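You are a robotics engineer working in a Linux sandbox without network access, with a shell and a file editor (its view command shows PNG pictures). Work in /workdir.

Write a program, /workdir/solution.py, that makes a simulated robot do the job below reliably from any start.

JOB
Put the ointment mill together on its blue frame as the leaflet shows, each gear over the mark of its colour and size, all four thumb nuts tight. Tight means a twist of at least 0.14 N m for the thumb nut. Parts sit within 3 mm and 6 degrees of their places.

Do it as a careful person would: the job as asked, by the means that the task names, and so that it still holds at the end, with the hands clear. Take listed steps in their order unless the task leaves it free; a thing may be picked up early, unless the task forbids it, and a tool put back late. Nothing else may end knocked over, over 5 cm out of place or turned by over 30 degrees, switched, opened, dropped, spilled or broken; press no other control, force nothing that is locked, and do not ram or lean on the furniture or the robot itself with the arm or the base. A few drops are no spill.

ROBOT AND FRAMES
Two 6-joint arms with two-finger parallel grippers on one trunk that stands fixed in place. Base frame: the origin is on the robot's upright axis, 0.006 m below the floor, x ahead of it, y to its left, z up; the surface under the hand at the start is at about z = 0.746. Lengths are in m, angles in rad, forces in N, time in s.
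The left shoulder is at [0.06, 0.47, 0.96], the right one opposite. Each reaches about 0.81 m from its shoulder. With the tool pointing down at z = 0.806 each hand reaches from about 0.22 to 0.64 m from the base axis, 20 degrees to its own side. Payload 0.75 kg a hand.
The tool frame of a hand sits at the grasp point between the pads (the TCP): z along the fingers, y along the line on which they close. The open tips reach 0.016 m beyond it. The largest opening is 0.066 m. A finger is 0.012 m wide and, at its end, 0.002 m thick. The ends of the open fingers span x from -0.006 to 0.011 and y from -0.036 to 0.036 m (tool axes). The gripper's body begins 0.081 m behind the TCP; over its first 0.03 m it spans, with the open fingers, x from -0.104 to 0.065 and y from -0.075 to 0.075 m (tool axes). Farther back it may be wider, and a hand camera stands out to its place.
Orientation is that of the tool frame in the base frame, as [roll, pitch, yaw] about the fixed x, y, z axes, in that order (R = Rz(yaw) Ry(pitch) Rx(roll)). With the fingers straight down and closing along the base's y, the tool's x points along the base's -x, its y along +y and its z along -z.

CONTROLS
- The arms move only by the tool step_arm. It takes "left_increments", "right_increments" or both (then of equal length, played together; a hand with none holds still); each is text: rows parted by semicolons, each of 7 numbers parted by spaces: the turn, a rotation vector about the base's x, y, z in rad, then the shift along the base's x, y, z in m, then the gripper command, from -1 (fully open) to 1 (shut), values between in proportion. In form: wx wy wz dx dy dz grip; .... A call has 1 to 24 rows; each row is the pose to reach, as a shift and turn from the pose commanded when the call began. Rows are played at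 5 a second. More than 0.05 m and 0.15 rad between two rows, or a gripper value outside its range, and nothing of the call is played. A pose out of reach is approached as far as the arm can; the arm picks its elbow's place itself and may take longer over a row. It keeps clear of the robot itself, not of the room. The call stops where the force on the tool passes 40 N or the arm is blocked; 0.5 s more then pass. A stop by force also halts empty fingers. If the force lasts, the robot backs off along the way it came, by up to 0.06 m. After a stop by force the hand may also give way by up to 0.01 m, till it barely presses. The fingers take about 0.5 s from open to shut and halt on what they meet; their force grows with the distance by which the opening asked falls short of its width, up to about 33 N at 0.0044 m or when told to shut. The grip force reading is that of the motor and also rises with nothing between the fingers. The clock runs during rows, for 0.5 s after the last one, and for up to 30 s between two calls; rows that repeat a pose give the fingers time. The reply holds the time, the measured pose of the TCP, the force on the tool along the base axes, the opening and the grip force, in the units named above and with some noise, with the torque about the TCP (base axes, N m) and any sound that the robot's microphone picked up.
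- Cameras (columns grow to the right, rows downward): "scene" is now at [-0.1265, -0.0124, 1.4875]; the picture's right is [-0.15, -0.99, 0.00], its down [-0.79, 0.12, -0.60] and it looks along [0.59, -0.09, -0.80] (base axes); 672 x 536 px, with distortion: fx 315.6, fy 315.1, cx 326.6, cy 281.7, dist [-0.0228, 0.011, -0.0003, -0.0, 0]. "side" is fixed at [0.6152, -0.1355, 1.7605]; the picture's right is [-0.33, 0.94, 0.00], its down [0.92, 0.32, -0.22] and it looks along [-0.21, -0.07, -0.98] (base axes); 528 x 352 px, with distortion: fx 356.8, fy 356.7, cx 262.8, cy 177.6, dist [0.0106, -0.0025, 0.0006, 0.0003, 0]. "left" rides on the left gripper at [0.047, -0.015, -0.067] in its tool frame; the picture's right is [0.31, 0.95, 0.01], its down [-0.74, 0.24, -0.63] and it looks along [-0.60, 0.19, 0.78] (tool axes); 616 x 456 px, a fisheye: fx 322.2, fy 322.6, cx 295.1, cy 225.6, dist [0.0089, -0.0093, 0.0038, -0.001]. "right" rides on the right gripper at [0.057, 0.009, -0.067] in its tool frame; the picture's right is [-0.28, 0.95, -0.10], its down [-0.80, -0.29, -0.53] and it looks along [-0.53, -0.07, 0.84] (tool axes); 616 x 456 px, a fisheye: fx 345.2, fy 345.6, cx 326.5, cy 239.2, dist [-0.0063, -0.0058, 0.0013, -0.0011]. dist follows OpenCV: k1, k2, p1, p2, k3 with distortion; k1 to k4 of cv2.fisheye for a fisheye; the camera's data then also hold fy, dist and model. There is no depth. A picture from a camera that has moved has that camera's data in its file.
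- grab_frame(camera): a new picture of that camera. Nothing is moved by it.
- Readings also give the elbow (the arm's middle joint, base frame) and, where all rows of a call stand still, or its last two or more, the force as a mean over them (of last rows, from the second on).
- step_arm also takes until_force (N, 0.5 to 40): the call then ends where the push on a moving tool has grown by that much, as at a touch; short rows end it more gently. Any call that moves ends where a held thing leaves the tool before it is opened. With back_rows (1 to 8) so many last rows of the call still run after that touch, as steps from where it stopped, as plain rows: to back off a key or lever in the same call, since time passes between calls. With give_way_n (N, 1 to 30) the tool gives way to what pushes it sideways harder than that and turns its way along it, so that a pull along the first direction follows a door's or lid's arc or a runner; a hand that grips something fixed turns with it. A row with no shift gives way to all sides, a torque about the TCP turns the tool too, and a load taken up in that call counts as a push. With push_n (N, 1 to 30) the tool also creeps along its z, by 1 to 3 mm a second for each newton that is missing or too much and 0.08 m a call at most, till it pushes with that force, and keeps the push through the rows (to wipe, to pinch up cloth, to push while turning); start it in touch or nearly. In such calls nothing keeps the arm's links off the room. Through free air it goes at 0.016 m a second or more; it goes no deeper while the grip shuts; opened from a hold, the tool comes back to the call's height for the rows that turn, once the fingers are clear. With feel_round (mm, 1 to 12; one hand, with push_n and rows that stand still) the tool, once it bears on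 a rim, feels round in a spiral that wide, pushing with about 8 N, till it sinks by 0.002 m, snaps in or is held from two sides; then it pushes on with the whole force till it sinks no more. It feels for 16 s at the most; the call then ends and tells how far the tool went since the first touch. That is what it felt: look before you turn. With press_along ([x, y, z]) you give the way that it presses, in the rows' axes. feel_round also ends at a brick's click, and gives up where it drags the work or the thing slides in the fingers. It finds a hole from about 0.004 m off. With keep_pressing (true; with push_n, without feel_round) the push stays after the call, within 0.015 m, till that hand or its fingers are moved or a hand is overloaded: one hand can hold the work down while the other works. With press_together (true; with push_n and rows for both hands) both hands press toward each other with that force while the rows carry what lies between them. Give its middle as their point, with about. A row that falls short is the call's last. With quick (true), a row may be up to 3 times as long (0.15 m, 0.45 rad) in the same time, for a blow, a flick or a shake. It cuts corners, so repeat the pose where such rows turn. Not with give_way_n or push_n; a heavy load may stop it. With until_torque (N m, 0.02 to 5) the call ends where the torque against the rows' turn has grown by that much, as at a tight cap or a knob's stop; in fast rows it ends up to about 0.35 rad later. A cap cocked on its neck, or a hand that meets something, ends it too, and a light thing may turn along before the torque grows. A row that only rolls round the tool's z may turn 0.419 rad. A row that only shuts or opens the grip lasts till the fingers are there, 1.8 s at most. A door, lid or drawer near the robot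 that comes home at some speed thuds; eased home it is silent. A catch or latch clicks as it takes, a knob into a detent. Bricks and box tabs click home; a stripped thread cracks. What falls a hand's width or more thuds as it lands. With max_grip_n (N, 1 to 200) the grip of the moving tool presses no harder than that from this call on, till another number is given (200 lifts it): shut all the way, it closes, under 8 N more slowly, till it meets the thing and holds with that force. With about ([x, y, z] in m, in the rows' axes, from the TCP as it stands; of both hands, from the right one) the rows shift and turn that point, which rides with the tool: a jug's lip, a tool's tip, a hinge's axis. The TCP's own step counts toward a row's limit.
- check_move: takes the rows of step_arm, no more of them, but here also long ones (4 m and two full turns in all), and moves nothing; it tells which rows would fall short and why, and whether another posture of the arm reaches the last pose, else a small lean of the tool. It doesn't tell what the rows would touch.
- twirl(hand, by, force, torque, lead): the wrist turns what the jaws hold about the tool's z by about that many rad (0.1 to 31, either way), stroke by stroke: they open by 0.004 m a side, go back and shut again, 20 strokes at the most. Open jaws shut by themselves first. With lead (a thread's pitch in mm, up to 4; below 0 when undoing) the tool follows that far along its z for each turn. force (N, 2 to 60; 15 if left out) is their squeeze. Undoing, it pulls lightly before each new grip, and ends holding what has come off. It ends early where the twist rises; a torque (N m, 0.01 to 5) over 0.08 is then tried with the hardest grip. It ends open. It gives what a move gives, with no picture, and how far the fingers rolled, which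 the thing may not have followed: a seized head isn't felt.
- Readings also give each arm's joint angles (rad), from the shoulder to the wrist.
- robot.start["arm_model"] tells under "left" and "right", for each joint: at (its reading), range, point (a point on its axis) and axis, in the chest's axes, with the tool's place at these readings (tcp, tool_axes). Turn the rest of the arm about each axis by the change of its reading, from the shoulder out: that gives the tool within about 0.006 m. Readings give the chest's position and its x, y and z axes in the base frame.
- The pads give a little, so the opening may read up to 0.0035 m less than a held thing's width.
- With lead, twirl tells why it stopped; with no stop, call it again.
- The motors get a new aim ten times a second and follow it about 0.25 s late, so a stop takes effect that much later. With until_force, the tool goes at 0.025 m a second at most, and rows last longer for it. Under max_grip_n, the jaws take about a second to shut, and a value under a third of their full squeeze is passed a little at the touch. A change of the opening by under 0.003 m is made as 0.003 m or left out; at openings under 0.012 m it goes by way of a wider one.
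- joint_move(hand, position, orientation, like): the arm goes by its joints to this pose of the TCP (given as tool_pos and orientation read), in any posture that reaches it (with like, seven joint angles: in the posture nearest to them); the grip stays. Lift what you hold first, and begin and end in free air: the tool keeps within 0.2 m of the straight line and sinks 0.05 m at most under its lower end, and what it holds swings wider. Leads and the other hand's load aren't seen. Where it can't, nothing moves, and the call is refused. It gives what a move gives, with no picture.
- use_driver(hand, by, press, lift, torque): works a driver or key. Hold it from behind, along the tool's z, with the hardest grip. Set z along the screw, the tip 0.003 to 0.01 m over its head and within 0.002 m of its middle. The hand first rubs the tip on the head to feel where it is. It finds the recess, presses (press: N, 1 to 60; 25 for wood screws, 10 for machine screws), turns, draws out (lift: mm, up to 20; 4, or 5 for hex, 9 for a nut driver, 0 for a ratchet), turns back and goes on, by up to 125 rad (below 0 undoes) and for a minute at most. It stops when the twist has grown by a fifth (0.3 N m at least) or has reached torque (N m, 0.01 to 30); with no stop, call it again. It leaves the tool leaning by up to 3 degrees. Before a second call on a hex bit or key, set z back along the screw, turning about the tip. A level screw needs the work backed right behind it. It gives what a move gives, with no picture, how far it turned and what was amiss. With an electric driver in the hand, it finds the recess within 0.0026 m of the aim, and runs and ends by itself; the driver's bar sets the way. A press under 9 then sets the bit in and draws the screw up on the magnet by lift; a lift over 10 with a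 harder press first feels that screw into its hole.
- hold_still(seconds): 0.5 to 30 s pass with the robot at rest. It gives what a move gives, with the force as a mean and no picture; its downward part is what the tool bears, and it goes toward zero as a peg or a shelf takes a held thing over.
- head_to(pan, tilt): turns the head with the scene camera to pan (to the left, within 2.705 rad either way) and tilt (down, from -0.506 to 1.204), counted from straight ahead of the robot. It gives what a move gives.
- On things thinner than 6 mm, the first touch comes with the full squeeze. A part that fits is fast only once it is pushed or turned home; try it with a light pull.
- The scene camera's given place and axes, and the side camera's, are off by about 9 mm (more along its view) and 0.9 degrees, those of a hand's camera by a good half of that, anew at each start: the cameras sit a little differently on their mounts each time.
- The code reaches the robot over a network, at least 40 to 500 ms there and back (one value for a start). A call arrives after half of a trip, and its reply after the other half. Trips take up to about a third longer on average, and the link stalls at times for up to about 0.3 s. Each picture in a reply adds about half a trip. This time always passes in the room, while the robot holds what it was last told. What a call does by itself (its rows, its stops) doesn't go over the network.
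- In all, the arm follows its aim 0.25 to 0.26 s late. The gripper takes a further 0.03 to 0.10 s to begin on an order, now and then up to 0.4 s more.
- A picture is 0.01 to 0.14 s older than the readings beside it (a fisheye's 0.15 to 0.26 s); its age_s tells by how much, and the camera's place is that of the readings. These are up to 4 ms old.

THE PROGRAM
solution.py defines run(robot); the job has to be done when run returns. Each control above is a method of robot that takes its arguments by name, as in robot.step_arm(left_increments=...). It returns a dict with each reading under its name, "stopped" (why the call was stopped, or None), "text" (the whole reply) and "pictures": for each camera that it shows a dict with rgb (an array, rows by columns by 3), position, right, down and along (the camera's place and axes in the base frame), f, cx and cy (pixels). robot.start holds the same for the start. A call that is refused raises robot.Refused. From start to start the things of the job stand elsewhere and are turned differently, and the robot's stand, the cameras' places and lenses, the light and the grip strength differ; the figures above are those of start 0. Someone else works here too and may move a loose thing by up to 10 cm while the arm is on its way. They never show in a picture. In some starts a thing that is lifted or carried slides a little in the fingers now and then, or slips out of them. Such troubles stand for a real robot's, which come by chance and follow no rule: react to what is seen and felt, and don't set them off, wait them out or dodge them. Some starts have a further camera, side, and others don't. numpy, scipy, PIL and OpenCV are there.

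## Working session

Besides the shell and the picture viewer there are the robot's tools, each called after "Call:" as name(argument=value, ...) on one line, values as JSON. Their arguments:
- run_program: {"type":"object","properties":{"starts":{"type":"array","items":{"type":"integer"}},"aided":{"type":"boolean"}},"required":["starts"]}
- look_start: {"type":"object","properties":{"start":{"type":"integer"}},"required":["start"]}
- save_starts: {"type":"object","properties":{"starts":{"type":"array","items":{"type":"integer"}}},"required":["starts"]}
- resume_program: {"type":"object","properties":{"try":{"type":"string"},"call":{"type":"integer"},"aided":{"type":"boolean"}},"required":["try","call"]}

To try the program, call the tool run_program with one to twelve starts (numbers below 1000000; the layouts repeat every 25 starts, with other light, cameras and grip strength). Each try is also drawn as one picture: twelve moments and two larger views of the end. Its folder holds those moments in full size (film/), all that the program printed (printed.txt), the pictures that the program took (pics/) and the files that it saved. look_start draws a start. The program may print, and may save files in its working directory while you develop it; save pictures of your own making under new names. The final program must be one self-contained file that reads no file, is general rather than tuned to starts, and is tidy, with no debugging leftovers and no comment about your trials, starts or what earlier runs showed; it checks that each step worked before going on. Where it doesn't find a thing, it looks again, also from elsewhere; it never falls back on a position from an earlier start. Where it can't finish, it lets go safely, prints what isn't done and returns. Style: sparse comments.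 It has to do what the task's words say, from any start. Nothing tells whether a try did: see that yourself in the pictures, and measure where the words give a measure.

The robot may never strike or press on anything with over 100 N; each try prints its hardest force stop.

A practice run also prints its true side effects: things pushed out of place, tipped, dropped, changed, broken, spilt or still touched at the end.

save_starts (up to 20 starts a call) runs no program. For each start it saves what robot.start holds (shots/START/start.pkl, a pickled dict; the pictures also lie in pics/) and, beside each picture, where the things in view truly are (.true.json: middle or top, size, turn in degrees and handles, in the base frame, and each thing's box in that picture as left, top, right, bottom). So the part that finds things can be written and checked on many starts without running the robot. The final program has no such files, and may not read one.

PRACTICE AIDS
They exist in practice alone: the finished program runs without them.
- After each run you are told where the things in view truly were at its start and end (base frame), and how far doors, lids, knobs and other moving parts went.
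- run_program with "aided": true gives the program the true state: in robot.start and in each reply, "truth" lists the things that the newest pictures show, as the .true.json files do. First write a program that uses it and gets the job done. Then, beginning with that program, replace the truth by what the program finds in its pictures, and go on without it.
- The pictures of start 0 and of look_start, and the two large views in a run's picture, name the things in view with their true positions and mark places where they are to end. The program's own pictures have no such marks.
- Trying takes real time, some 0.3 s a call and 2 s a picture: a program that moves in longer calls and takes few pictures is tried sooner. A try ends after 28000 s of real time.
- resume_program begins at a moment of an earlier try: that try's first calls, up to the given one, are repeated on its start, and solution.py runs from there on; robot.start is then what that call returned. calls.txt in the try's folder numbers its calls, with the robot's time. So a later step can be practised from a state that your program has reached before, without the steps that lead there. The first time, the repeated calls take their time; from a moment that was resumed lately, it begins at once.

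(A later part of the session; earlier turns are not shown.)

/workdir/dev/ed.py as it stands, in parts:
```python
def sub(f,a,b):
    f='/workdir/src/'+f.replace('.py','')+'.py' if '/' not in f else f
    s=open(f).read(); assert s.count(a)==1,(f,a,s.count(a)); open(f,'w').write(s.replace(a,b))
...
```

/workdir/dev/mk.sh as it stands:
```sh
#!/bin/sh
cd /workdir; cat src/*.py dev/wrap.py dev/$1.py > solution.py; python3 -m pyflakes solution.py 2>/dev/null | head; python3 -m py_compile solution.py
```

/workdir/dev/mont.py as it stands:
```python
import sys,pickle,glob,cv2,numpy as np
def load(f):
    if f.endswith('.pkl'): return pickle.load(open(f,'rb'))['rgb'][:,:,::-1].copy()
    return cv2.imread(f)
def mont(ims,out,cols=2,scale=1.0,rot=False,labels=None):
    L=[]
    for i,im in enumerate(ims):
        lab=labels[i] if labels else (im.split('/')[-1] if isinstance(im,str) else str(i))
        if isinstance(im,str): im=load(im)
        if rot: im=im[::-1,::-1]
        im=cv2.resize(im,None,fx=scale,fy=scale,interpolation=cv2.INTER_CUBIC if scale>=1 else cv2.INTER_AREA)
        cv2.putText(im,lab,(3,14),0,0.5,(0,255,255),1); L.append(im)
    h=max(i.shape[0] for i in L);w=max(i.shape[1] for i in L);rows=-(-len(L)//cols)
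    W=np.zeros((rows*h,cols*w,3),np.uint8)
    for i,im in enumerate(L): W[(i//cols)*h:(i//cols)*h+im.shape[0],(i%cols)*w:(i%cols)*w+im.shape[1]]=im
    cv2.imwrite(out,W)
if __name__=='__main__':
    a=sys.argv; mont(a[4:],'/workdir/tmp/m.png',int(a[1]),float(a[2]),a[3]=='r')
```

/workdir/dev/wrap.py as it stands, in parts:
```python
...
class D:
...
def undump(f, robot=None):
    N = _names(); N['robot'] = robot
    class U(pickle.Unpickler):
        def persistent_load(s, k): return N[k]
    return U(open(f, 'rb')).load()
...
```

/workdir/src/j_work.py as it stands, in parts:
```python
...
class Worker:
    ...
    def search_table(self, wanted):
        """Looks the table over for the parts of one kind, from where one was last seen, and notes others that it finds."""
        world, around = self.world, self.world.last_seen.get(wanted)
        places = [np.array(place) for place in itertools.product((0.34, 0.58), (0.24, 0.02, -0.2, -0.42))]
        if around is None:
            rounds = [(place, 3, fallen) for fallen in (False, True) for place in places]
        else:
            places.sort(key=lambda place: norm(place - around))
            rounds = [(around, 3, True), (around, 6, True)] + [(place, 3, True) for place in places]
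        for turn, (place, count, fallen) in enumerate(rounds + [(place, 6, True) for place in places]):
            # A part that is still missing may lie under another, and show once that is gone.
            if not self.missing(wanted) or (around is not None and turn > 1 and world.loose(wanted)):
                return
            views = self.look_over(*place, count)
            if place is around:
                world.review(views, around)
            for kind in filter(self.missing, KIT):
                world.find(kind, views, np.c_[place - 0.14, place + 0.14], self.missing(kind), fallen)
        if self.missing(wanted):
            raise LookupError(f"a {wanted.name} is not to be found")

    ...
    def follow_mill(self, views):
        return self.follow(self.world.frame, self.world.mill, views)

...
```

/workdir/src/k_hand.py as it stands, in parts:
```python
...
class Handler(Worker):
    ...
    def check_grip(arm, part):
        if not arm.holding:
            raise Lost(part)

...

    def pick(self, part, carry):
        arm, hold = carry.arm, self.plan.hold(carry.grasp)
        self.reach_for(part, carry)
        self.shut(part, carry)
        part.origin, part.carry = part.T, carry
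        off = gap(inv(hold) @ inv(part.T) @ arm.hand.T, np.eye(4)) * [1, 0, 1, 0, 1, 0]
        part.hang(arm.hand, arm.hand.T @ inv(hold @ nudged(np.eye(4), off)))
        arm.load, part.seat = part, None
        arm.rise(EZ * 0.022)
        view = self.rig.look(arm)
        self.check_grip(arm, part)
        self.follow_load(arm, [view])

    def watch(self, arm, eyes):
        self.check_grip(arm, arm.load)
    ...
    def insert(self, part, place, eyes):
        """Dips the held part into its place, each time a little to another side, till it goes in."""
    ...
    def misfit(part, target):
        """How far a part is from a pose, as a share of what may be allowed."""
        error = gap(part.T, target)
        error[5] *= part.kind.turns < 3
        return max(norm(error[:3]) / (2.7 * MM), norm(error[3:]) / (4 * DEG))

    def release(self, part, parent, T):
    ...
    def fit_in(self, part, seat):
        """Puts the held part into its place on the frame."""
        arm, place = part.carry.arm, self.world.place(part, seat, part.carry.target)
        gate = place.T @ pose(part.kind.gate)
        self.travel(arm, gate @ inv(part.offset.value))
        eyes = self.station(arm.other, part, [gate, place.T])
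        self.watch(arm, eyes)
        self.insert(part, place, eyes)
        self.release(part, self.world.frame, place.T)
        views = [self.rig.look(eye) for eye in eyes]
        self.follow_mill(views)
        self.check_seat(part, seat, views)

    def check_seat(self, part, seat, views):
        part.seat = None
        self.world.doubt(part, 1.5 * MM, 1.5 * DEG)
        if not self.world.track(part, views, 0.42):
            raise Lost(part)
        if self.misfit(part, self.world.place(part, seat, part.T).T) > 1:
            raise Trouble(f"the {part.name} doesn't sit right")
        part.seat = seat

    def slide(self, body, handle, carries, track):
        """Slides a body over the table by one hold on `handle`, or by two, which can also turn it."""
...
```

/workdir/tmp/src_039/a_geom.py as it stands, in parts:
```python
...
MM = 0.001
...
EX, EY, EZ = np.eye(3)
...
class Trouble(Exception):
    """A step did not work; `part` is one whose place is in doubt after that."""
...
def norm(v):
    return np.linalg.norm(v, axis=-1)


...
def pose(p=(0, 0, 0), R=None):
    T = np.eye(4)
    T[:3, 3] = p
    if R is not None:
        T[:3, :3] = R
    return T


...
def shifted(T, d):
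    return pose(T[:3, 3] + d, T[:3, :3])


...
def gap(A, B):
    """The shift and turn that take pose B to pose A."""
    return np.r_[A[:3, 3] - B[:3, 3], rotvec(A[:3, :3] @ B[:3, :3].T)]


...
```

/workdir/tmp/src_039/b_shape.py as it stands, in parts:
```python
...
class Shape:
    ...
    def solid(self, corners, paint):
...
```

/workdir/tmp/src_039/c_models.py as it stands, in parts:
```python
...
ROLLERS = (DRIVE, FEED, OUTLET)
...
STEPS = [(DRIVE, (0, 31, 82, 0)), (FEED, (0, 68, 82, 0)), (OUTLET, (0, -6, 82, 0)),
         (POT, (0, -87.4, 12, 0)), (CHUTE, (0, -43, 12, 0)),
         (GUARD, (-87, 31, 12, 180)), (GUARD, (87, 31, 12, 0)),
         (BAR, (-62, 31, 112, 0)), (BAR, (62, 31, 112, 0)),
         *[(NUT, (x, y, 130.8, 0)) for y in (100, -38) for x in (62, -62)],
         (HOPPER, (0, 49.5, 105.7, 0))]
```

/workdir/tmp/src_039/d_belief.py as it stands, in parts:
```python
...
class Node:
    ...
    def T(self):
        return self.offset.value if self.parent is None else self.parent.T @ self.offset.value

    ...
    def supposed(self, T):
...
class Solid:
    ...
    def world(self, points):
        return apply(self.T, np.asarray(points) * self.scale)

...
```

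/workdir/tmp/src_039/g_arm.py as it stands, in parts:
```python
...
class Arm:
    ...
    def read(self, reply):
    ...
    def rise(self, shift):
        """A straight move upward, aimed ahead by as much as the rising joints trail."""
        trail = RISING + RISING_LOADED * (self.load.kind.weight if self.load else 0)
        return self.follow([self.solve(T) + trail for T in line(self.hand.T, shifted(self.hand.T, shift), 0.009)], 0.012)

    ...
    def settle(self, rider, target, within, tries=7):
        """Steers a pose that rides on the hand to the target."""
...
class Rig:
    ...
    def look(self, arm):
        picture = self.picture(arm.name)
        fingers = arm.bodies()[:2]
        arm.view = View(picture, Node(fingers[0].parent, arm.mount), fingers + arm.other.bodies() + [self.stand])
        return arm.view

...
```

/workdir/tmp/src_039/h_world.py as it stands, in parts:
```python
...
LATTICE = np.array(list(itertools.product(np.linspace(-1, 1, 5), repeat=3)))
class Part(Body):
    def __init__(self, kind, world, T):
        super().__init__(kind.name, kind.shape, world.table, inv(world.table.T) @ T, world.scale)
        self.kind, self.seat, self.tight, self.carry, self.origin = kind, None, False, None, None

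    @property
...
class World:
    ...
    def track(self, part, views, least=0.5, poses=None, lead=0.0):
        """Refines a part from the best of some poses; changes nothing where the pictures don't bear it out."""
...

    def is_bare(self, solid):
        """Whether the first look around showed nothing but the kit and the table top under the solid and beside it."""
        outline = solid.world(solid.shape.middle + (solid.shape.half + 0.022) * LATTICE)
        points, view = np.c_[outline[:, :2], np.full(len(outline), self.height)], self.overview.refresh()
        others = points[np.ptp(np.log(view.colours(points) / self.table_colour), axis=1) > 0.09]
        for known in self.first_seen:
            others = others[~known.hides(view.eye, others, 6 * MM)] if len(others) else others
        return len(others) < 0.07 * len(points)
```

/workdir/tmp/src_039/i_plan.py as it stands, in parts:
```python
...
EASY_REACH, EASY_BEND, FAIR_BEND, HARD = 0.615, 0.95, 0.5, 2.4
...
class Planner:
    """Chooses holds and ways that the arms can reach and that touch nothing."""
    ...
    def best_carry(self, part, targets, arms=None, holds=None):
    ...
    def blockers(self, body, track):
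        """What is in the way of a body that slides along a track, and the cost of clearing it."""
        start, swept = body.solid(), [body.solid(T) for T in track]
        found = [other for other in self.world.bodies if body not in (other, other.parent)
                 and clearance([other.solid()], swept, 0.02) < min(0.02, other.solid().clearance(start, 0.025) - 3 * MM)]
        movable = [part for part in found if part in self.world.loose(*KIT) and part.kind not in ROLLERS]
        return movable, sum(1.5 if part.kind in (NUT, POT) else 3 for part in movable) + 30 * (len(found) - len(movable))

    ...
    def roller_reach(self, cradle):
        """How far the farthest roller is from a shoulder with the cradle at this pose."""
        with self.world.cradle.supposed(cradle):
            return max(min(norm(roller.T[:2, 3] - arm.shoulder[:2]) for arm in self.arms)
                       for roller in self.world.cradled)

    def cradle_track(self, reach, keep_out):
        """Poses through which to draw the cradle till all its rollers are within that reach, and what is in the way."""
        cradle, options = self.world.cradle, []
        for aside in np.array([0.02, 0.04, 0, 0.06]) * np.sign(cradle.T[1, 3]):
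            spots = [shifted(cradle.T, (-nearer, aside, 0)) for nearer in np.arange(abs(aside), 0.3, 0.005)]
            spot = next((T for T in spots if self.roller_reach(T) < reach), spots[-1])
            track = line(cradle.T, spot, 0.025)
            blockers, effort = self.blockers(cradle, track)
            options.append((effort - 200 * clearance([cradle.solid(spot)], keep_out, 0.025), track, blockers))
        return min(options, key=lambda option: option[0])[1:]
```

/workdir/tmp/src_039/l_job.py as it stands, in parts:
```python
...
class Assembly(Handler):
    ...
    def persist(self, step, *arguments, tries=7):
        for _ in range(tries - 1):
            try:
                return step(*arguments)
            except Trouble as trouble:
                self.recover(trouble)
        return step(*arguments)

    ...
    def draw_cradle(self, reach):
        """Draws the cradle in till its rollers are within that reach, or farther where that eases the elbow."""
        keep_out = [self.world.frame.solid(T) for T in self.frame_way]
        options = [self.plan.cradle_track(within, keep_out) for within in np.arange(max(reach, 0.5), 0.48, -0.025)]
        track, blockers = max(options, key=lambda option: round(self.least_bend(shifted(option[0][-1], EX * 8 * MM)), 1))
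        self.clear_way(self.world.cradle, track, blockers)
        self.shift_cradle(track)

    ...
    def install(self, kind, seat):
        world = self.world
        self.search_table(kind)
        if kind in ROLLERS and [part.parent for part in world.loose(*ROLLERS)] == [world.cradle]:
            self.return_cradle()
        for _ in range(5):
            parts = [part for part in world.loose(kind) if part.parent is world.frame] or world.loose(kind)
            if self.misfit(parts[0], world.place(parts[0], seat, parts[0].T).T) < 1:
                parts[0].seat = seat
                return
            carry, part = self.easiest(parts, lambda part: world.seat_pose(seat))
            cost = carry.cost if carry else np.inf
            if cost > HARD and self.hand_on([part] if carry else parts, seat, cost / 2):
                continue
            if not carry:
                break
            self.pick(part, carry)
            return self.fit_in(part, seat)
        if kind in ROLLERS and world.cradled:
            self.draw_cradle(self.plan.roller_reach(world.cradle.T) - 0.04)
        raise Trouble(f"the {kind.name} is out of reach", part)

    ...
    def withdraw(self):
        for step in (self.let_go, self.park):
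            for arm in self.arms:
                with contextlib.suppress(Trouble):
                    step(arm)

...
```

```bash
cd /workdir && sed -n '/^def roller_grasps/,/^$/p' src/c_models.py; grep -n "^TIP" src/*.py; ls runs/039_start281 | grep ck_ | head -8 | tr '\n' ' '; grep -n "check_seat" dev/wrap.py | cut -c1-260; sed -n '356,359p' runs/039_start281/calls.txt; python3 - <<'E'
import sys; sys.path.insert(0,'dev')
from ed import sub
sub('src/k_hand.py','''    def pick(self, part, carry):
        arm, hold = carry.arm, self.plan.hold(carry.grasp)
''','''    def take(self, part, carry):
        arm, hold = carry.arm, self.plan.hold(carry.grasp)
''')
sub('src/k_hand.py','''        arm.load, part.seat = part, None
        arm.rise(EZ * 0.022)
''','''        arm.load, part.seat = part, None

    def pick(self, part, carry):
        arm = carry.arm
        self.take(part, carry)
        arm.rise(EZ * 0.022)
''')
sub('src/k_hand.py','''        self.release(part, self.world.frame, place.T)
        views = [self.rig.look(eye) for eye in eyes]
        self.follow_mill(views)
        self.check_seat(part, seat, views)
''','''        self.leave(part, seat, eyes)

    def jog(self, roller, seat):
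        """Frees a roller that has stuck in its slots: takes it as low as the fingers get, centres it and lets it slide."""
        place = self.world.place(roller, seat, roller.T).T
        with roller.supposed(place @ pose(roller.kind.gate)):
            carry = self.plan.best_carry(roller, [place])
        if not carry:
            raise Trouble(f"the {roller.name} is stuck out of reach")
        error, grasp = gap(roller.T, place), carry.grasp
        higher = grasp._replace(point=grasp.point + EZ * max(0, carry.drop - error[2]), play=6 * MM)
        self.take(roller, carry._replace(grasp=higher))
        carry.arm.settle(roller, shifted(place, error[:3] * (-0.3, -0.3, 1)), 0.5 * MM, 5)
        self.leave(roller, seat, [carry.arm])

    def leave(self, part, seat, eyes):
        self.release(part, self.world.frame, self.world.place(part, seat, part.T).T)
        views = [self.rig.look(eye) for eye in eyes]
        self.follow_mill(views)
        self.check_seat(part, seat, views)
''')
sub('src/l_job.py','''            if self.misfit(parts[0], world.place(parts[0], seat, parts[0].T).T) < 1:
                parts[0].seat = seat
                return
''','''            part, place = parts[0], world.place(parts[0], seat, parts[0].T).T
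            if self.misfit(part, place) < 1:
                part.seat = seat
                return None
            if kind in ROLLERS and part.jogs < 3 and norm(gap(part.T, place)[:3] * (4, 4, 1)) < 0.02:
                part.jogs += 1
                return self.jog(part, seat)
''')
sub('src/l_job.py','''        if kind in ROLLERS and world.cradled:
            self.draw_cradle(''','''        if part in world.cradled and self.plan.roller_reach(world.cradle.T) > NEAR_REACH:
            self.draw_cradle(''')
sub('src/l_job.py','''        options = [self.plan.cradle_track(within, keep_out) for within in np.arange(max(reach, 0.5), 0.48, -0.025)]
''','''        reaches = np.arange(max(reach, NEAR_REACH), NEAR_REACH - 0.02, -0.025)
        options = [self.plan.cradle_track(within, keep_out) for within in reaches]
''')
sub('src/h_world.py','''        self.kind, self.seat, self.tight, self.carry, self.origin = kind, None, False, None, None
''','''        self.kind, self.seat, self.tight, self.carry, self.origin, self.jogs = kind, None, False, None, None, 0
''')
sub('src/h_world.py','''    def is_bare(self, solid):
        """Whether the first look around showed nothing but the kit and the table top under the solid and beside it."""
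        outline = solid.world(solid.shape.middle + (solid.shape.half + 0.022) * LATTICE)
''','''    def is_bare(self, solid, margin=0.022):
        """Whether the first look around showed nothing but the kit and the table top under the solid and its margin."""
        outline = solid.world(solid.shape.middle + (solid.shape.half + margin) * LATTICE)
''')
sub('src/i_plan.py','''            blockers, effort = self.blockers(cradle, track)
''','''            blockers, effort = self.blockers(cradle, track)
            effort += 0 if self.world.is_bare(cradle.solid(spot), -0.025) else 20
''')
sub('src/j_work.py','''f"a {wanted.name} is not to be found"''','''f"the {wanted.name} is not to be found"''')
E
grep -n "EASY_REACH" src/i_plan.py | head -2; sed -n '/    def blockers/,/^$/p' src/i_plan.py
```

```text
def roller_grasps(places=(-15, 0, 15), rolls=range(-42, 43, 7)):
    for x, roll in itertools.product(places, rolls):
        R = rot(EX * roll * DEG)
        yield from grasps(x * EX - 7 * R[:, 2], R[:, 1], -R[:, 2], 36.2, 9, range(-40, 41, 10), abs(x) / 30)

src/c_models.py:144:TIP = WEDGE[:2].mean(0) * MM
ck_0150_bring_rollers.pkl ck_0260_bring_frame.pkl ck_0314_complete0.pkl ck_0493_complete1.pkl ck_0562_complete2.pkl ck_0604_complete3.pkl ck_0660_complete4.pkl ck_0713_complete5.pkl 356 515.6 s grab_frame
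357 515.8 s grab_frame
358 521.7 s step_arm
359 529.3 s step_arm
5:EASY_REACH, EASY_BEND, FAIR_BEND, HARD = 0.615, 0.95, 0.5, 2.4
    def blockers(self, body, track):
        """What is in the way of a body that slides along a track, and the cost of clearing it."""
        start, swept = body.solid(), [body.solid(T) for T in track]
        found = [other for other in self.world.bodies if body not in (other, other.parent)
                 and clearance([other.solid()], swept, 0.02) < min(0.02, other.solid().clearance(start, 0.025) - 3 * MM)]
        movable = [part for part in found if part in self.world.loose(*KIT) and part.kind not in ROLLERS]
        return movable, sum(1.5 if part.kind in (NUT, POT) else 3 for part in movable) + 30 * (len(found) - len(movable))
```

```bash
cd /workdir && python3 - <<'E'
import sys; sys.path.insert(0,'dev')
from ed import sub
sub('src/i_plan.py','EASY_REACH, EASY_BEND, FAIR_BEND, HARD = 0.615, 0.95, 0.5, 2.4','EASY_REACH, NEAR_REACH, EASY_BEND, FAIR_BEND, HARD = 0.615, 0.5, 0.95, 0.5, 2.4')
sub('src/l_job.py','''                part.seat = seat
                return None''','''                part.seat = seat
                return''')
E
grep -n "fit_in" dev/wrap.py | cut -c1-240; sed -i "s/ fit_in / fit_in jog /; s/'fit_in', /'fit_in', 'jog', /" dev/wrap.py; grep -c jog dev/wrap.py
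cat > dev/s6.py <<'E'
def scenario(robot):
    job = undump('/workdir/runs/039_start281/st/0358_best_carry.pkl', robot)[0]; D.job = job; D.n = 358
    job.persist(job.complete, *STEPS[1]); job.withdraw()
E
cat > dev/crad.py <<'E'
exec(open('/workdir/dev/env.py').read())
seen=set()
for d in sorted(glob.glob('/workdir/runs/03[12789]*')):
    n=int(d.split('start')[1])
    if n%25 in seen: continue
    seen.add(n%25); job=undump(sorted(glob.glob(d+'/st/*frame_track*'))[0])[0]; D.job=job; w=job.world; c=w.cradle; out=[]
    for reach in (0.6,0.55,0.5):
        s=''
        for aside in np.array([0,0.02,0.04,0.06,0.12]):
            spots=[shifted(c.T,(-k,aside,0)) for k in np.arange(abs(aside),0.3,0.005)]; spot=next((T for T in spots if job.plan.roller_reach(T)<reach),spots[-1])
            s+='.X'[not w.is_bare(c.solid(spot),-0.025)]
        out.append(s)
    print(n%25,' '.join(out),end=' | ',flush=True)
E
python3 dev/crad.py; dev/mk.sh s6
```

```text
132:for n_ in 'survey search_table reach_for pick insert screw_down regain regain_frame let_go withdraw release set_down fit_in slide put_aside bring_rollers return_cradle bring_frame install recover tighten shift_cradle draw_cradle inspect
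1
9 ...XX ...XX ...XX | 10 ...XX ...XX ...XX | 11 ....X ....X ....X | 12 ....X ....X ....X | 13 ....X ....X ....X | 14 ....X ....X ....X | 15 ....X ....X ....X | 16 ..... ..... ..... | 17 ....X ....X ....X | 18 ....X ....X ....X | 19 ....X ....X ....X | 20 ....X ....X ....X | 21 ..... ..... ..... | 22 ....X ....X ....X | 23 ....X ....X ....X | 24 ....X ....X ....X | 7 ..... ..... ..... | 0 ...XX ....X ....X | 1 ...XX ...XX ...XX | 2 ....X ....X ....X | 3 ....X ....X ....X | 4 ....X ....X ....X | 5 ....X ....X ....X | 6 ....X ....X ....X | 
```

Call:
resume_program(try="039_start281", call=358)

```text
start 281: the program ran to its end; ended at 522 s after 0 calls; force stops 0; side effects: none; picture: runs/041_start281/film.png
truly, at the start (base frame, m): mill frame middle [0.56, -0.125, 0.802], turned -90.0 degrees; drive roller middle [0.662, 0.08, 0.777], turned -91.0 degrees; feed roller middle [0.547, 0.09, 0.777], turned -91.0 degrees; outlet roller middle [0.604, 0.075, 0.779], turned -91.0 degrees; clamp bar middle [0.612, -0.276, 0.75], turned -76.0 degrees; gear guard middle [0.576, -0.392, 0.796], turned -72.0 degrees; clamp bar middle [0.598, -0.326, 0.75], turned -80.0 degrees; gear guard middle [0.595, -0.45, 0.796], turned 101.0 degrees; hopper middle [0.405, -0.365, 0.759], turned -123.0 degrees; outlet chute middle [0.375, -0.233, 0.774], turned 2.0 degrees; catch pot middle [0.388, -0.031, 0.755], turned -93.0 degrees; thumb nut middle [0.521, 0.202, 0.747], turned 152.0 degrees; thumb nut middle [0.35, 0.125, 0.747], turned 175.0 degrees; thumb nut middle [0.405, 0.064, 0.747], turned 171.0 degrees; thumb nut middle [0.468, 0.12, 0.747], turned 174.0 degrees; epidermis block middle [0.498, -0.522, 0.749], turned -121.0 degrees
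truly, at the end (base frame, m): mill frame middle [0.311, -0.092, 0.802], turned -90.0 degrees; drive roller middle [0.339, -0.093, 0.82], turned -90.0 degrees; feed roller middle [0.376, -0.084, 0.828], turned -90.0 degrees; outlet roller middle [0.502, 0.093, 0.779], turned -89.0 degrees; clamp bar middle [0.612, -0.276, 0.75], turned -76.0 degrees; gear guard middle [0.576, -0.392, 0.796], turned -72.0 degrees; clamp bar middle [0.598, -0.326, 0.75], turned -80.0 degrees; gear guard middle [0.595, -0.45, 0.796], turned 101.0 degrees; hopper middle [0.405, -0.365, 0.759], turned -123.0 degrees; outlet chute middle [0.367, -0.269, 0.774], turned 3.0 degrees; catch pot middle [0.306, 0.169, 0.755], turned -133.0 degrees; thumb nut middle [0.521, 0.202, 0.747], turned 152.0 degrees; thumb nut middle [0.35, 0.125, 0.747], turned 175.0 degrees; thumb nut middle [0.287, 0.108, 0.747], turned 171.0 degrees; thumb nut middle [0.327, 0.069, 0.747], turned 155.0 degrees; roller cradle middle [0.501, 0.1, 0.753], turned -89.0 degrees
                          ^^^^^^^^^
AttributeError: 'Part' object has no attribute 'jogs'

calls 358 wall 0 cpu 1 MB 164
```

```bash
cd /workdir && sed -i 's/D.n = 358$/D.n = 358; Part.jogs = 0/' dev/s6.py && dev/mk.sh s6 && cp -r src tmp/src_042
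```

```text
(no output)
```

Call:
resume_program(try="039_start281", call=358)

```text
start 281: the program ran to its end; ended at 585 s after 27 calls; force stops 0; side effects: none; picture: runs/042_start281/film.png
truly, at the start (base frame, m): mill frame middle [0.56, -0.125, 0.802], turned -90.0 degrees; drive roller middle [0.662, 0.08, 0.777], turned -91.0 degrees; feed roller middle [0.547, 0.09, 0.777], turned -91.0 degrees; outlet roller middle [0.604, 0.075, 0.779], turned -91.0 degrees; clamp bar middle [0.612, -0.276, 0.75], turned -76.0 degrees; gear guard middle [0.576, -0.392, 0.796], turned -72.0 degrees; clamp bar middle [0.598, -0.326, 0.75], turned -80.0 degrees; gear guard middle [0.595, -0.45, 0.796], turned 101.0 degrees; hopper middle [0.405, -0.365, 0.759], turned -123.0 degrees; outlet chute middle [0.375, -0.233, 0.774], turned 2.0 degrees; catch pot middle [0.388, -0.031, 0.755], turned -93.0 degrees; thumb nut middle [0.521, 0.202, 0.747], turned 152.0 degrees; thumb nut middle [0.35, 0.125, 0.747], turned 175.0 degrees; thumb nut middle [0.405, 0.064, 0.747], turned 171.0 degrees; thumb nut middle [0.468, 0.12, 0.747], turned 174.0 degrees; epidermis block middle [0.498, -0.522, 0.749], turned -121.0 degrees
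truly, at the end (base frame, m): mill frame middle [0.311, -0.092, 0.802], turned -90.0 degrees; drive roller middle [0.339, -0.093, 0.82], turned -90.0 degrees; feed roller middle [0.374, -0.085, 0.819], turned -90.0 degrees; outlet roller middle [0.502, 0.093, 0.779], turned -89.0 degrees; clamp bar middle [0.612, -0.276, 0.75], turned -76.0 degrees; gear guard middle [0.576, -0.392, 0.796], turned -72.0 degrees; clamp bar middle [0.598, -0.326, 0.75], turned -80.0 degrees; gear guard middle [0.595, -0.45, 0.796], turned 101.0 degrees; hopper middle [0.405, -0.365, 0.759], turned -123.0 degrees; outlet chute middle [0.367, -0.269, 0.774], turned 3.0 degrees; catch pot middle [0.306, 0.169, 0.755], turned -133.0 degrees; thumb nut middle [0.521, 0.202, 0.747], turned 152.0 degrees; thumb nut middle [0.35, 0.125, 0.747], turned 175.0 degrees; thumb nut middle [0.287, 0.108, 0.747], turned 171.0 degrees; thumb nut middle [0.327, 0.069, 0.747], turned 155.0 degrees; epidermis block middle [0.498, -0.522, 0.749], turned -121.0 degrees
calls 385 wall 54 cpu 10 MB 202
```

```bash
cd /workdir && sed 's/  */ /g' $(ls -d runs/04*_start281 | tail -1)/log.txt | grep -vE "follow_mill|travel" | cut -c1-130 | head -40
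```

```text
 358 0 install feed roller (0,68,82,0)
 358 0 search_table feed roller
 358 0 misfit feed roller 3.21 [-0.7 1.5 8.5 -1.4 -0. -0.2]
 358 0 jog feed roller (0,68,82,0)
 358 0 =best_carry feed roller <right c1.5 lean43 drop2>
 358 0 slow best_carry 7.18
 358 0 reach_for feed roller <right c1.5 lean43 drop2>
 364 546 =track feed roller 0.65 ['0.68/131'] moved [ 1.3 1.8 0.2 0.3 0.2 -0.1] 
 366 550 =settle True 2 [ 0.4 0.6 -0.5 -1.2 1.8 0.6] b [ 0 -29 -5 3 -1 -5] q3 0.41
 368 551 =track feed roller 0.66 ['0.69/125'] moved [-0.3 0.4 -0.4 0.2 -0.1 -0.1] 
 369 555 =settle True 1 [ 0.9 0.7 1. 0.3 0.9 -0. ] b [ 0 -31 0 3 -4 -7] q3 0.54
 370 558 =settle False 1 [ 0.8 1. 0.6 -1.2 0.4 -0.1] b [ -1 -30 1 4 -4 -6] q3 0.60
 371 560 =settle True 1 [-0. -0.2 0.2 -0. -0.3 -0.1] b [ 0 -28 -2 4 -1 -6] q3 0.70
 371 560 =settle True 0 [-0. -0.2 0.2 -0. -0.3 -0.1] b [ 0 -28 -2 4 -1 -6] q3 0.70
 372 561 =set_grip right 0.00 32.50
 377 566 =settle False 5 [ 2.3 0.7 0.5 0.1 -0.5 -0.1] b [ 4 -24 -5 2 23 -1] q3 0.74
 377 566 release feed roller frame [368.5 -92.9 816.6]@-90
 379 568 =set_grip right 38.35 38.90
 383 578 =track feed roller 0.78 ['0.81/127'] moved [ 0.7 -0. 0.2 -0.2 0.2 -0.1] 
 383 578 misfit feed roller 0.12 [ 0.1 0.2 0.2 -0.2 -0.2 -0.1]
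 383 578 withdraw
 383 578 let_go left
 383 578 let_go right
```

```bash
cd /workdir && python3 - <<'E'
import sys; sys.path.insert(0,'dev')
from ed import sub
sub('src/k_hand.py','''        carry.arm.settle(roller, shifted(place, error[:3] * (-0.3, -0.3, 1)), 0.5 * MM, 5)
''','''        centred = pose(roller.T[:3, 3] - error[:3] * (1.3, 1.3, 0), place[:3, :3])
        carry.arm.settle(roller, centred, 0.5 * MM, 4)
''')
E
cat > dev/s6.py <<'E'
def scenario(robot):
    job = undump('/workdir/runs/039_start281/st/0358_best_carry.pkl', robot)[0]; D.job = job; D.n = 358; Part.jogs = 0
    bc = Planner.best_carry; Planner.best_carry = lambda s, p, t: bc(s, p, t, [job.arms[0]], [p.carry.grasp] if not p.jogs > 1 else None)
    job.persist(job.complete, *STEPS[1]); job.withdraw()
E
dev/mk.sh s6
```

```text
(no output)
```

Call:
resume_program(try="039_start281", call=358)

```text
start 281: the program ran to its end; ended at 597 s after 49 calls; force stops 0; side effects: none; picture: runs/043_start281/film.png
truly, at the start (base frame, m): mill frame middle [0.56, -0.125, 0.802], turned -90.0 degrees; drive roller middle [0.662, 0.08, 0.777], turned -91.0 degrees; feed roller middle [0.547, 0.09, 0.777], turned -91.0 degrees; outlet roller middle [0.604, 0.075, 0.779], turned -91.0 degrees; clamp bar middle [0.612, -0.276, 0.75], turned -76.0 degrees; gear guard middle [0.576, -0.392, 0.796], turned -72.0 degrees; clamp bar middle [0.598, -0.326, 0.75], turned -80.0 degrees; gear guard middle [0.595, -0.45, 0.796], turned 101.0 degrees; hopper middle [0.405, -0.365, 0.759], turned -123.0 degrees; outlet chute middle [0.375, -0.233, 0.774], turned 2.0 degrees; catch pot middle [0.388, -0.031, 0.755], turned -93.0 degrees; thumb nut middle [0.521, 0.202, 0.747],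 turned 152.0 degrees; thumb nut middle [0.35, 0.125, 0.747], turned 175.0 degrees; thumb nut middle [0.405, 0.064, 0.747], turned 171.0 degrees; thumb nut middle [0.468, 0.12, 0.747], turned 174.0 degrees; epidermis block middle [0.498, -0.522, 0.749], turned -121.0 degrees
truly, at the end (base frame, m): mill frame middle [0.311, -0.092, 0.802], turned -90.0 degrees; drive roller middle [0.339, -0.093, 0.82], turned -90.0 degrees; feed roller middle [0.374, -0.083, 0.819], turned -90.0 degrees; outlet roller middle [0.502, 0.093, 0.779], turned -89.0 degrees; clamp bar middle [0.612, -0.276, 0.75], turned -76.0 degrees; gear guard middle [0.576, -0.392, 0.796], turned -72.0 degrees; clamp bar middle [0.598, -0.326, 0.75], turned -80.0 degrees; gear guard middle [0.595, -0.45, 0.796], turned 101.0 degrees; hopper middle [0.405, -0.365, 0.759], turned -123.0 degrees; outlet chute middle [0.367, -0.269, 0.774], turned 3.0 degrees; catch pot middle [0.306, 0.169, 0.755], turned -133.0 degrees; thumb nut middle [0.521, 0.202, 0.747], turned 152.0 degrees; thumb nut middle [0.35, 0.125, 0.747], turned 175.0 degrees; thumb nut middle [0.287, 0.108, 0.747], turned 171.0 degrees; thumb nut middle [0.327, 0.069, 0.747], turned 155.0 degrees; epidermis block middle [0.498, -0.522, 0.749], turned -121.0 degrees
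calls 407 wall 65 cpu 6 MB 203
```

```bash
cd /workdir && sed 's/  */ /g' $(ls -d runs/04*_start281 | tail -1)/log.txt | grep -vE "follow_mill|travel" | cut -c1-130 | head -30
```

```text
 358 0 install feed roller (0,68,82,0)
 358 0 search_table feed roller
 358 0 misfit feed roller 3.21 [-0.7 1.5 8.5 -1.4 -0. -0.2]
 358 0 jog feed roller (0,68,82,0)
 358 0 =best_carry feed roller <left c6.9 lean31 drop14>
 358 0 reach_for feed roller <left c6.9 lean31 drop14>
 361 526 =track feed roller 0.63 ['0.66/146'] moved [ 0.1 0.3 0.6 -0.2 0.5 0. ] 
 363 529 =settle True 2 [ 0.1 -0.3 -1.1 1.1 0.4 -0.1] b [ -1 -27 -3 -8 -6 5] q3 0.61
 365 530 =track feed roller 0.65 ['0.68/137'] moved [ 0. 0.2 -0.4 0. -0.3 -0. ] 
 367 533 =settle True 2 [ 0.5 -0.5 0.8 0.7 0.7 -0.1] b [ -1 -26 -2 -7 -5 6] q3 0.63
 368 534 =settle False 1 [ 1.2 -1.8 4.3 0.1 0.2 -0.4] b [ -1 -26 5 -8 -9 6] q3 0.65
 369 535 =settle True 1 [ 0.5 0.2 0.7 0.4 0. -0.3] b [ -2 -26 5 -6 -10 3] q3 0.69
 369 535 =settle True 0 [ 0.5 0.2 0.7 0.4 0. -0.3] b [ -2 -26 5 -6 -10 3] q3 0.69
 370 536 =set_grip left 0.00 32.40
 374 541 =settle False 4 [ 1.8 0.4 -0.5 0.3 0. -0.5] b [ -8 -25 1 -1 -6 -21] q3 0.71
 374 541 release feed roller frame [368.6 -93. 816.6]@-90
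 376 543 =set_grip left 38.35 38.40
 379 547 =track feed roller 0.50 ['0.52/129'] moved [ 1.1 -1.8 4.5 -3.3 -0.3 0.3] 
 379 547 misfit feed roller 1.81 [ 1.8 1.1 4.4 0.3 -3.3 0.3]
 379 547 TROUBLE jog the feed roller doesn't sit right
 379 547 recover the feed roller doesn't sit right
 379 547 let_go left
 380 551 let_go right
 380 551 install feed roller (0,68,82,0)
 380 551 search_table feed roller
 380 551 misfit feed roller 1.81 [ 1.8 1.1 4.4 0.3 -3.3 0.3]
 380 551 jog feed roller (0,68,82,0)
 380 551 =best_carry feed roller <left c4.4 lean47 drop8>
 380 551 reach_for feed roller <left c4.4 lean47 drop8>
 384 563 =track feed roller 0.66 ['0.67/220'] moved [ 0.7 1.9 4.3 3. 0.4 -0.2] 
```

```bash
cd /workdir && sed 's/  */ /g' runs/043_start281/log.txt | grep -vE "travel" | cut -c1-130 | awk '$1>=384' | head -24; awk '$1>=370 && $1<=377' runs/043_start281/moves.txt | sed 's/  */ /g' | cut -c1-100; ls runs/043_start281/ov | tr '\n' ' '; d=runs/043_start281/ov; python3 dev/mont.py 2 0.7 n $d/0379_left.jpg $d/0384_left.jpg
```

```text
 384 563 =track feed roller 0.66 ['0.67/220'] moved [ 0.7 1.9 4.3 3. 0.4 -0.2] 
 385 565 =settle True 1 [-0.7 0.5 -0.5 -0.2 0.1 0.2] b [ 0 -21 -5 -5 -1 -1] q3 0.63
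 387 566 =track feed roller 0.65 ['0.67/213'] moved [ 0.1 0. 0. 0.3 0.4 -0.2] 
 389 569 =settle True 2 [-0.4 0.2 -1. 0.1 0.1 -0. ] b [ 1 -24 -3 -7 -2 3] q3 0.62
 390 570 =settle False 1 [ 0.7 0.4 -1.5 -0.1 0.1 -0.1] b [ 0 -25 -4 -5 -1 -1] q3 0.66
 394 574 =settle False 4 [-1.4 -0.4 0.2 0.6 0.2 -0.3] b [ 0 -24 -5 -6 -1 0] q3 0.68
 394 574 =settle True 0 [-1.4 -0.4 0.2 0.6 0.2 -0.3] b [ 0 -24 -5 -6 -1 0] q3 0.68
 395 575 =set_grip left 0.00 32.80
 399 579 =settle False 4 [ 0.9 -2.2 -0.8 0.2 -0.1 -0. ] b [ 0 -28 -1 0 19 -6] q3 0.69
 399 579 release feed roller frame [368.5 -92.7 816.7]@-90
 401 581 =set_grip left 38.35 38.80
 404 587 =follow_mill True ['0.74/570'] [ 0.4 -0.8 0.1 -0. 0.1 -0. ] 
 404 587 =track feed roller 0.80 ['0.83/200'] moved [ 0. 0.6 0.2 0.3 0.3 -0.3] 
 404 587 misfit feed roller 0.34 [-0.9 -0.1 0.2 -0.3 0.3 -0.3]
 404 587 withdraw
 404 587 let_go left
 404 587 let_go right
370 step_arm l [377.5 -87. 844.8] F[ 2.2 -2.3 2. ] tz-0.05 q6 -0.83 o32.4/32 d[ 0. 0. 0. 0. 0. 0. 10
371 step_arm l [376.9 -87.6 844.6] F[ 12.8 -15. -1.1] tz-0.21 q6 -0.82 o32.4/32 d[ 3.6 -28.7 8.1 -0.
372 step_arm l [376.8 -87.6 844.5] F[ 4.6 -1.8 2.3] tz-0.06 q6 -0.82 o32.4/32 d[ 9.4 14.3 1.4 -1.8 0
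373 step_arm l [376.8 -87.7 844.5] F[ 10.5 -11.1 3. ] tz-0.47 q6 -0.82 o32.4/33 d[ -0.7 -0. 3.4 -0.7
374 step_arm l [376.8 -87.7 844.5] F[ 8.9 -10.2 3.3] tz-0.32 q6 -0.82 o32.4/32 d[ -0.9 1.1 3.1 -0.6 
375 step_arm l [376.8 -87.7 844.4] F[1.8 0.5 2.3] tz-0.10 q6 -0.82 o32.4/32 d[ -0.7 -4.5 -3.6 2.1 1.
376 step_arm l [375.4 -89.5 844.5] F[ 7.4 -10.5 0.4] tz-0.09 q6 -0.80 o38.4/0 d[ 0. 0. 0. 0. 0. 0. -
377 step_arm l [378.2 -89.7 876.7] F[ 3.5 -3.4 -6.7] tz0.08 q6 -0.75 o38.4/0 d[ -17.1 -11.6 2.7 8.4 
0361_left.jpg 0365_left.jpg 0379_left.jpg 0384_left.jpg 0387_left.jpg 0404_left.jpg 
```

View /workdir/tmp/m.png

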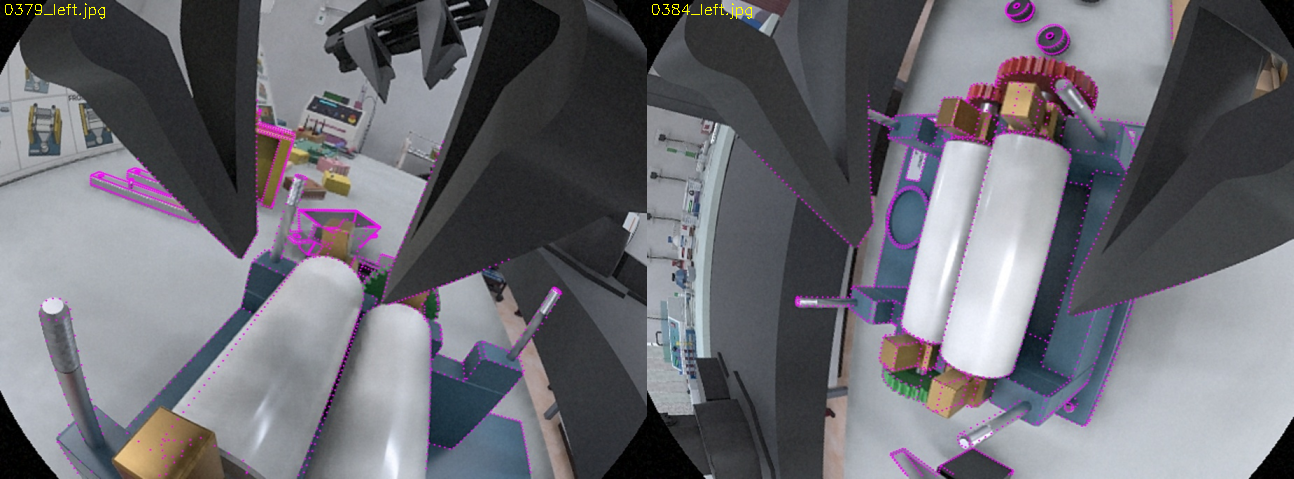

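```bash
cd /workdir && python3 - <<'E'
import sys; sys.path.insert(0,'dev')
from ed import sub
sub('src/k_hand.py','''        centred = pose(roller.T[:3, 3] - error[:3] * (1.3, 1.3, 0), place[:3, :3])
        carry.arm.settle(roller, centred, 0.5 * MM, 4)
''','''        centred = pose(roller.T[:3, 3] - error[:3] * (1, 1, 0) + EZ * 4 * MM, place[:3, :3])
        carry.arm.rise(EZ * 4 * MM)
        self.check_grip(carry.arm, roller)
        carry.arm.settle(roller, centred, 0.6 * MM, 5)
''')
sub('src/k_hand.py','''takes it as low as the fingers get, centres it and lets it slide."""''','''lifts it a little, centres it and lets it slide down again."""''')
sub('src/k_hand.py','''        if not self.world.track(part, views, 0.42):
''','''        stuck = [shifted(part.T, EZ * 8 * MM)] if part.kind in ROLLERS else []
        if not self.world.track(part, views, 0.42, [part.T] + stuck):
''')
E
dev/mk.sh s6; rm -rf tmp/src_042; cp -r src tmp/src_044
```

```text
(no output)
```

Call:
resume_program(try="039_start281", call=358)

```text
start 281: the program ran to its end; ended at 604 s after 52 calls; force stops 0; side effects: none; picture: runs/044_start281/film.png
truly, at the start (base frame, m): mill frame middle [0.56, -0.125, 0.802], turned -90.0 degrees; drive roller middle [0.662, 0.08, 0.777], turned -91.0 degrees; feed roller middle [0.547, 0.09, 0.777], turned -91.0 degrees; outlet roller middle [0.604, 0.075, 0.779], turned -91.0 degrees; clamp bar middle [0.612, -0.276, 0.75], turned -76.0 degrees; gear guard middle [0.576, -0.392, 0.796], turned -72.0 degrees; clamp bar middle [0.598, -0.326, 0.75], turned -80.0 degrees; gear guard middle [0.595, -0.45, 0.796], turned 101.0 degrees; hopper middle [0.405, -0.365, 0.759], turned -123.0 degrees; outlet chute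 middle [0.375, -0.233, 0.774], turned 2.0 degrees; catch pot middle [0.388, -0.031, 0.755], turned -93.0 degrees; thumb nut middle [0.521, 0.202, 0.747], turned 152.0 degrees; thumb nut middle [0.35, 0.125, 0.747], turned 175.0 degrees; thumb nut middle [0.405, 0.064, 0.747], turned 171.0 degrees; thumb nut middle [0.468, 0.12, 0.747], turned 174.0 degrees; epidermis block middle [0.498, -0.522, 0.749], turned -121.0 degrees
truly, at the end (base frame, m): mill frame middle [0.311, -0.092, 0.802], turned -90.0 degrees; drive roller middle [0.339, -0.093, 0.82], turned -90.0 degrees; feed roller middle [0.374, -0.083, 0.819], turned -90.0 degrees; outlet roller middle [0.502, 0.093, 0.779], turned -89.0 degrees; clamp bar middle [0.612, -0.276, 0.75], turned -76.0 degrees; gear guard middle [0.576, -0.392, 0.796], turned -72.0 degrees; clamp bar middle [0.598, -0.326, 0.75], turned -80.0 degrees; gear guard middle [0.595, -0.45, 0.796], turned 101.0 degrees; hopper middle [0.405, -0.365, 0.759], turned -123.0 degrees; outlet chute middle [0.367, -0.269, 0.774], turned 3.0 degrees; catch pot middle [0.306, 0.169, 0.755], turned -133.0 degrees; thumb nut middle [0.521, 0.202, 0.747], turned 152.0 degrees; thumb nut middle [0.35, 0.125, 0.747], turned 175.0 degrees; thumb nut middle [0.287, 0.108, 0.747], turned 171.0 degrees; thumb nut middle [0.327, 0.069, 0.747], turned 155.0 degrees; epidermis block middle [0.498, -0.522, 0.749], turned -121.0 degrees
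calls 410 wall 71 cpu 6 MB 199
```

```bash
cd /workdir && d=$(ls -d runs/04*_start281 | tail -1); sed 's/  */ /g' $d/log.txt | grep -vE "follow_mill|travel|let_go" | cut -c1-120 | awk '$1>=370' | head -24;  awk '$1>=370 && $1<=378' $d/moves.txt | sed 's/  */ /g' | cut -c1-80
```

```text
 371 537 =settle True 2 [-0. -0.4 0.7 0.3 0.5 -0.1] b [ -1 -24 -4 -4 -1 -1] q3 0.68
 371 537 =settle True 0 [-0. -0.4 0.7 0.3 0.5 -0.1] b [ -1 -24 -4 -4 -1 -1] q3 0.68
 372 538 =set_grip left 0.00 32.40
 377 544 =settle True 4 [ 0.4 0.3 -0.7 -0.3 -0.2 -0.1] b [ -2 -41 -3 -11 -6 1] q3 0.73
 377 544 release feed roller frame [368.6 -93. 816.6]@-90
 379 546 =set_grip left 38.35 38.40
 382 550 =track feed roller 0.64 ['0.50/126', '0.67/129'] moved [ 2. -0. 9.4 0.2 0.2 -0.2] 
 382 550 misfit feed roller 3.53 [ 0.1 1.9 9.3 -0.2 0.2 -0.2]
 382 550 TROUBLE jog the feed roller doesn't sit right
 382 550 recover the feed roller doesn't sit right
 383 554 install feed roller (0,68,82,0)
 383 554 search_table feed roller
 383 554 misfit feed roller 3.53 [ 0.1 1.9 9.3 -0.2 0.2 -0.2]
 383 554 jog feed roller (0,68,82,0)
 383 554 =best_carry feed roller <left c4.4 lean47 drop8>
 383 554 reach_for feed roller <left c4.4 lean47 drop8>
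 387 567 =track feed roller 0.65 ['0.67/222'] moved [ 0.3 -0.1 0.4 0.4 0. -0.3] 
 388 570 =settle True 1 [ 0.2 -0.2 0.4 -0.1 0.2 -0. ] b [ -1 -19 -5 -9 -2 0] q3 0.56
 390 571 =track feed roller 0.61 ['0.63/214'] moved [-0. -0.1 -0.1 -0.2 -0.3 0.2] 
 391 572 =settle True 1 [ 0.8 0.1 -2. 0.4 0.5 -0.3] b [ -1 -21 -5 -8 -1 -1] q3 0.59
 392 574 =settle False 1 [ 1. -1.1 1.2 0.3 0.8 -0.3] b [ -1 -20 -5 -7 0 -1] q3 0.62
 396 578 =settle False 4 [-0.4 0.7 -2.5 0.3 0.5 -0.3] b [ -1 -29 -3 -8 -3 1] q3 0.68
 396 578 =settle True 0 [-0.4 0.7 -2.5 0.3 0.5 -0.3] b [ -1 -29 -3 -8 -3 1] q3 0.68
 397 579 =set_grip left 0.00 32.40
370 step_arm l [377.5 -88.3 846.9] F[-5.1 5.9 3. ] tz0.01 q6 -0.82 o39.6/0 d[ 18
371 step_arm l [377. -88.2 845. ] F[-2.5 3. 3.7] tz-0.07 q6 -0.82 o39.6/0 d[ -1.
372 step_arm l [377.8 -87.9 844.9] F[-3. 4.6 4. ] tz0.02 q6 -0.82 o32.4/33 d[ 0.
373 step_arm l [379. -89.8 852.6] F[ 10.7 -13.7 -8. ] tz-0.11 q6 -0.81 o32.4/31 
374 step_arm l [376.9 -88.1 846.8] F[ 16.3 -21. -8.3] tz-0.08 q6 -0.82 o32.4/32 
375 step_arm l [376.4 -88.3 848.5] F[ 15.8 -20.4 -8.4] tz-0.03 q6 -0.81 o32.4/32
376 step_arm l [376. -88.1 848.4] F[ 4.4 -5.5 -4.7] tz0.01 q6 -0.82 o32.4/32 d[ 
377 step_arm l [375.9 -88.2 848.4] F[ 4.7 -5.7 -5.4] tz0.00 q6 -0.82 o32.4/33 d[
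378 step_arm l [375.9 -88.2 848.4] F[ 4.4 -5.5 -4.8] tz0.01 q6 -0.82 o32.4/32 d[
```

```bash
cd /workdir && ls src tmp | head -80 && wc -l src/*.py && cat dev/mk.sh && diff -r src tmp/src_044 && echo same
```

```text
src:
a_geom.py
b_shape.py
c_models.py
d_belief.py
e_view.py
f_fit.py
g_arm.py
h_world.py
i_plan.py
j_work.py
k_hand.py
l_job.py

tmp:
a.txt
all.py
b.txt
b7.txt
e.py
e1.py
e2.py
ed1.py
ed2.py
ed3.py
ed4.py
end.txt
f0.txt
f1.txt
f2.txt
fa.txt
fake0.txt
fake1.txt
fake10.txt
fake11.txt
fake12.txt
fake13.txt
fake14.txt
fake15.txt
fake16.txt
fake17.txt
fake18.txt
fake19.txt
fake2.txt
fake20.txt
fake203.txt
fake204.txt
fake205.txt
fake206.txt
fake207.txt
fake208.txt
fake209.txt
fake21.txt
fake210.txt
fake22.txt
fake23.txt
fake24.txt
fake3.txt
fake4.txt
fake5.txt
fake6.txt
fake7.txt
fake8.txt
fake9.txt
fb.txt
fell0.pkl
fell1.pkl
fell10.pkl
fell11.pkl
fell12.pkl
fell13.pkl
fell14.pkl
fell15.pkl
fell16.pkl
fell17.pkl
fell18.pkl
fell19.pkl
fell2.pkl
fell20.pkl
fell21.pkl
   113 src/a_geom.py
   157 src/b_shape.py
   261 src/c_models.py
   167 src/d_belief.py
   168 src/e_view.py
   168 src/f_fit.py
   313 src/g_arm.py
   248 src/h_world.py
   318 src/i_plan.py
   182 src/j_work.py
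   262 src/k_hand.py
   237 src/l_job.py
  2594 total
#!/bin/sh
cd /workdir; cat src/*.py dev/wrap.py dev/$1.py > solution.py; python3 -m pyflakes solution.py 2>/dev/null | head; python3 -m py_compile solution.py
same
```

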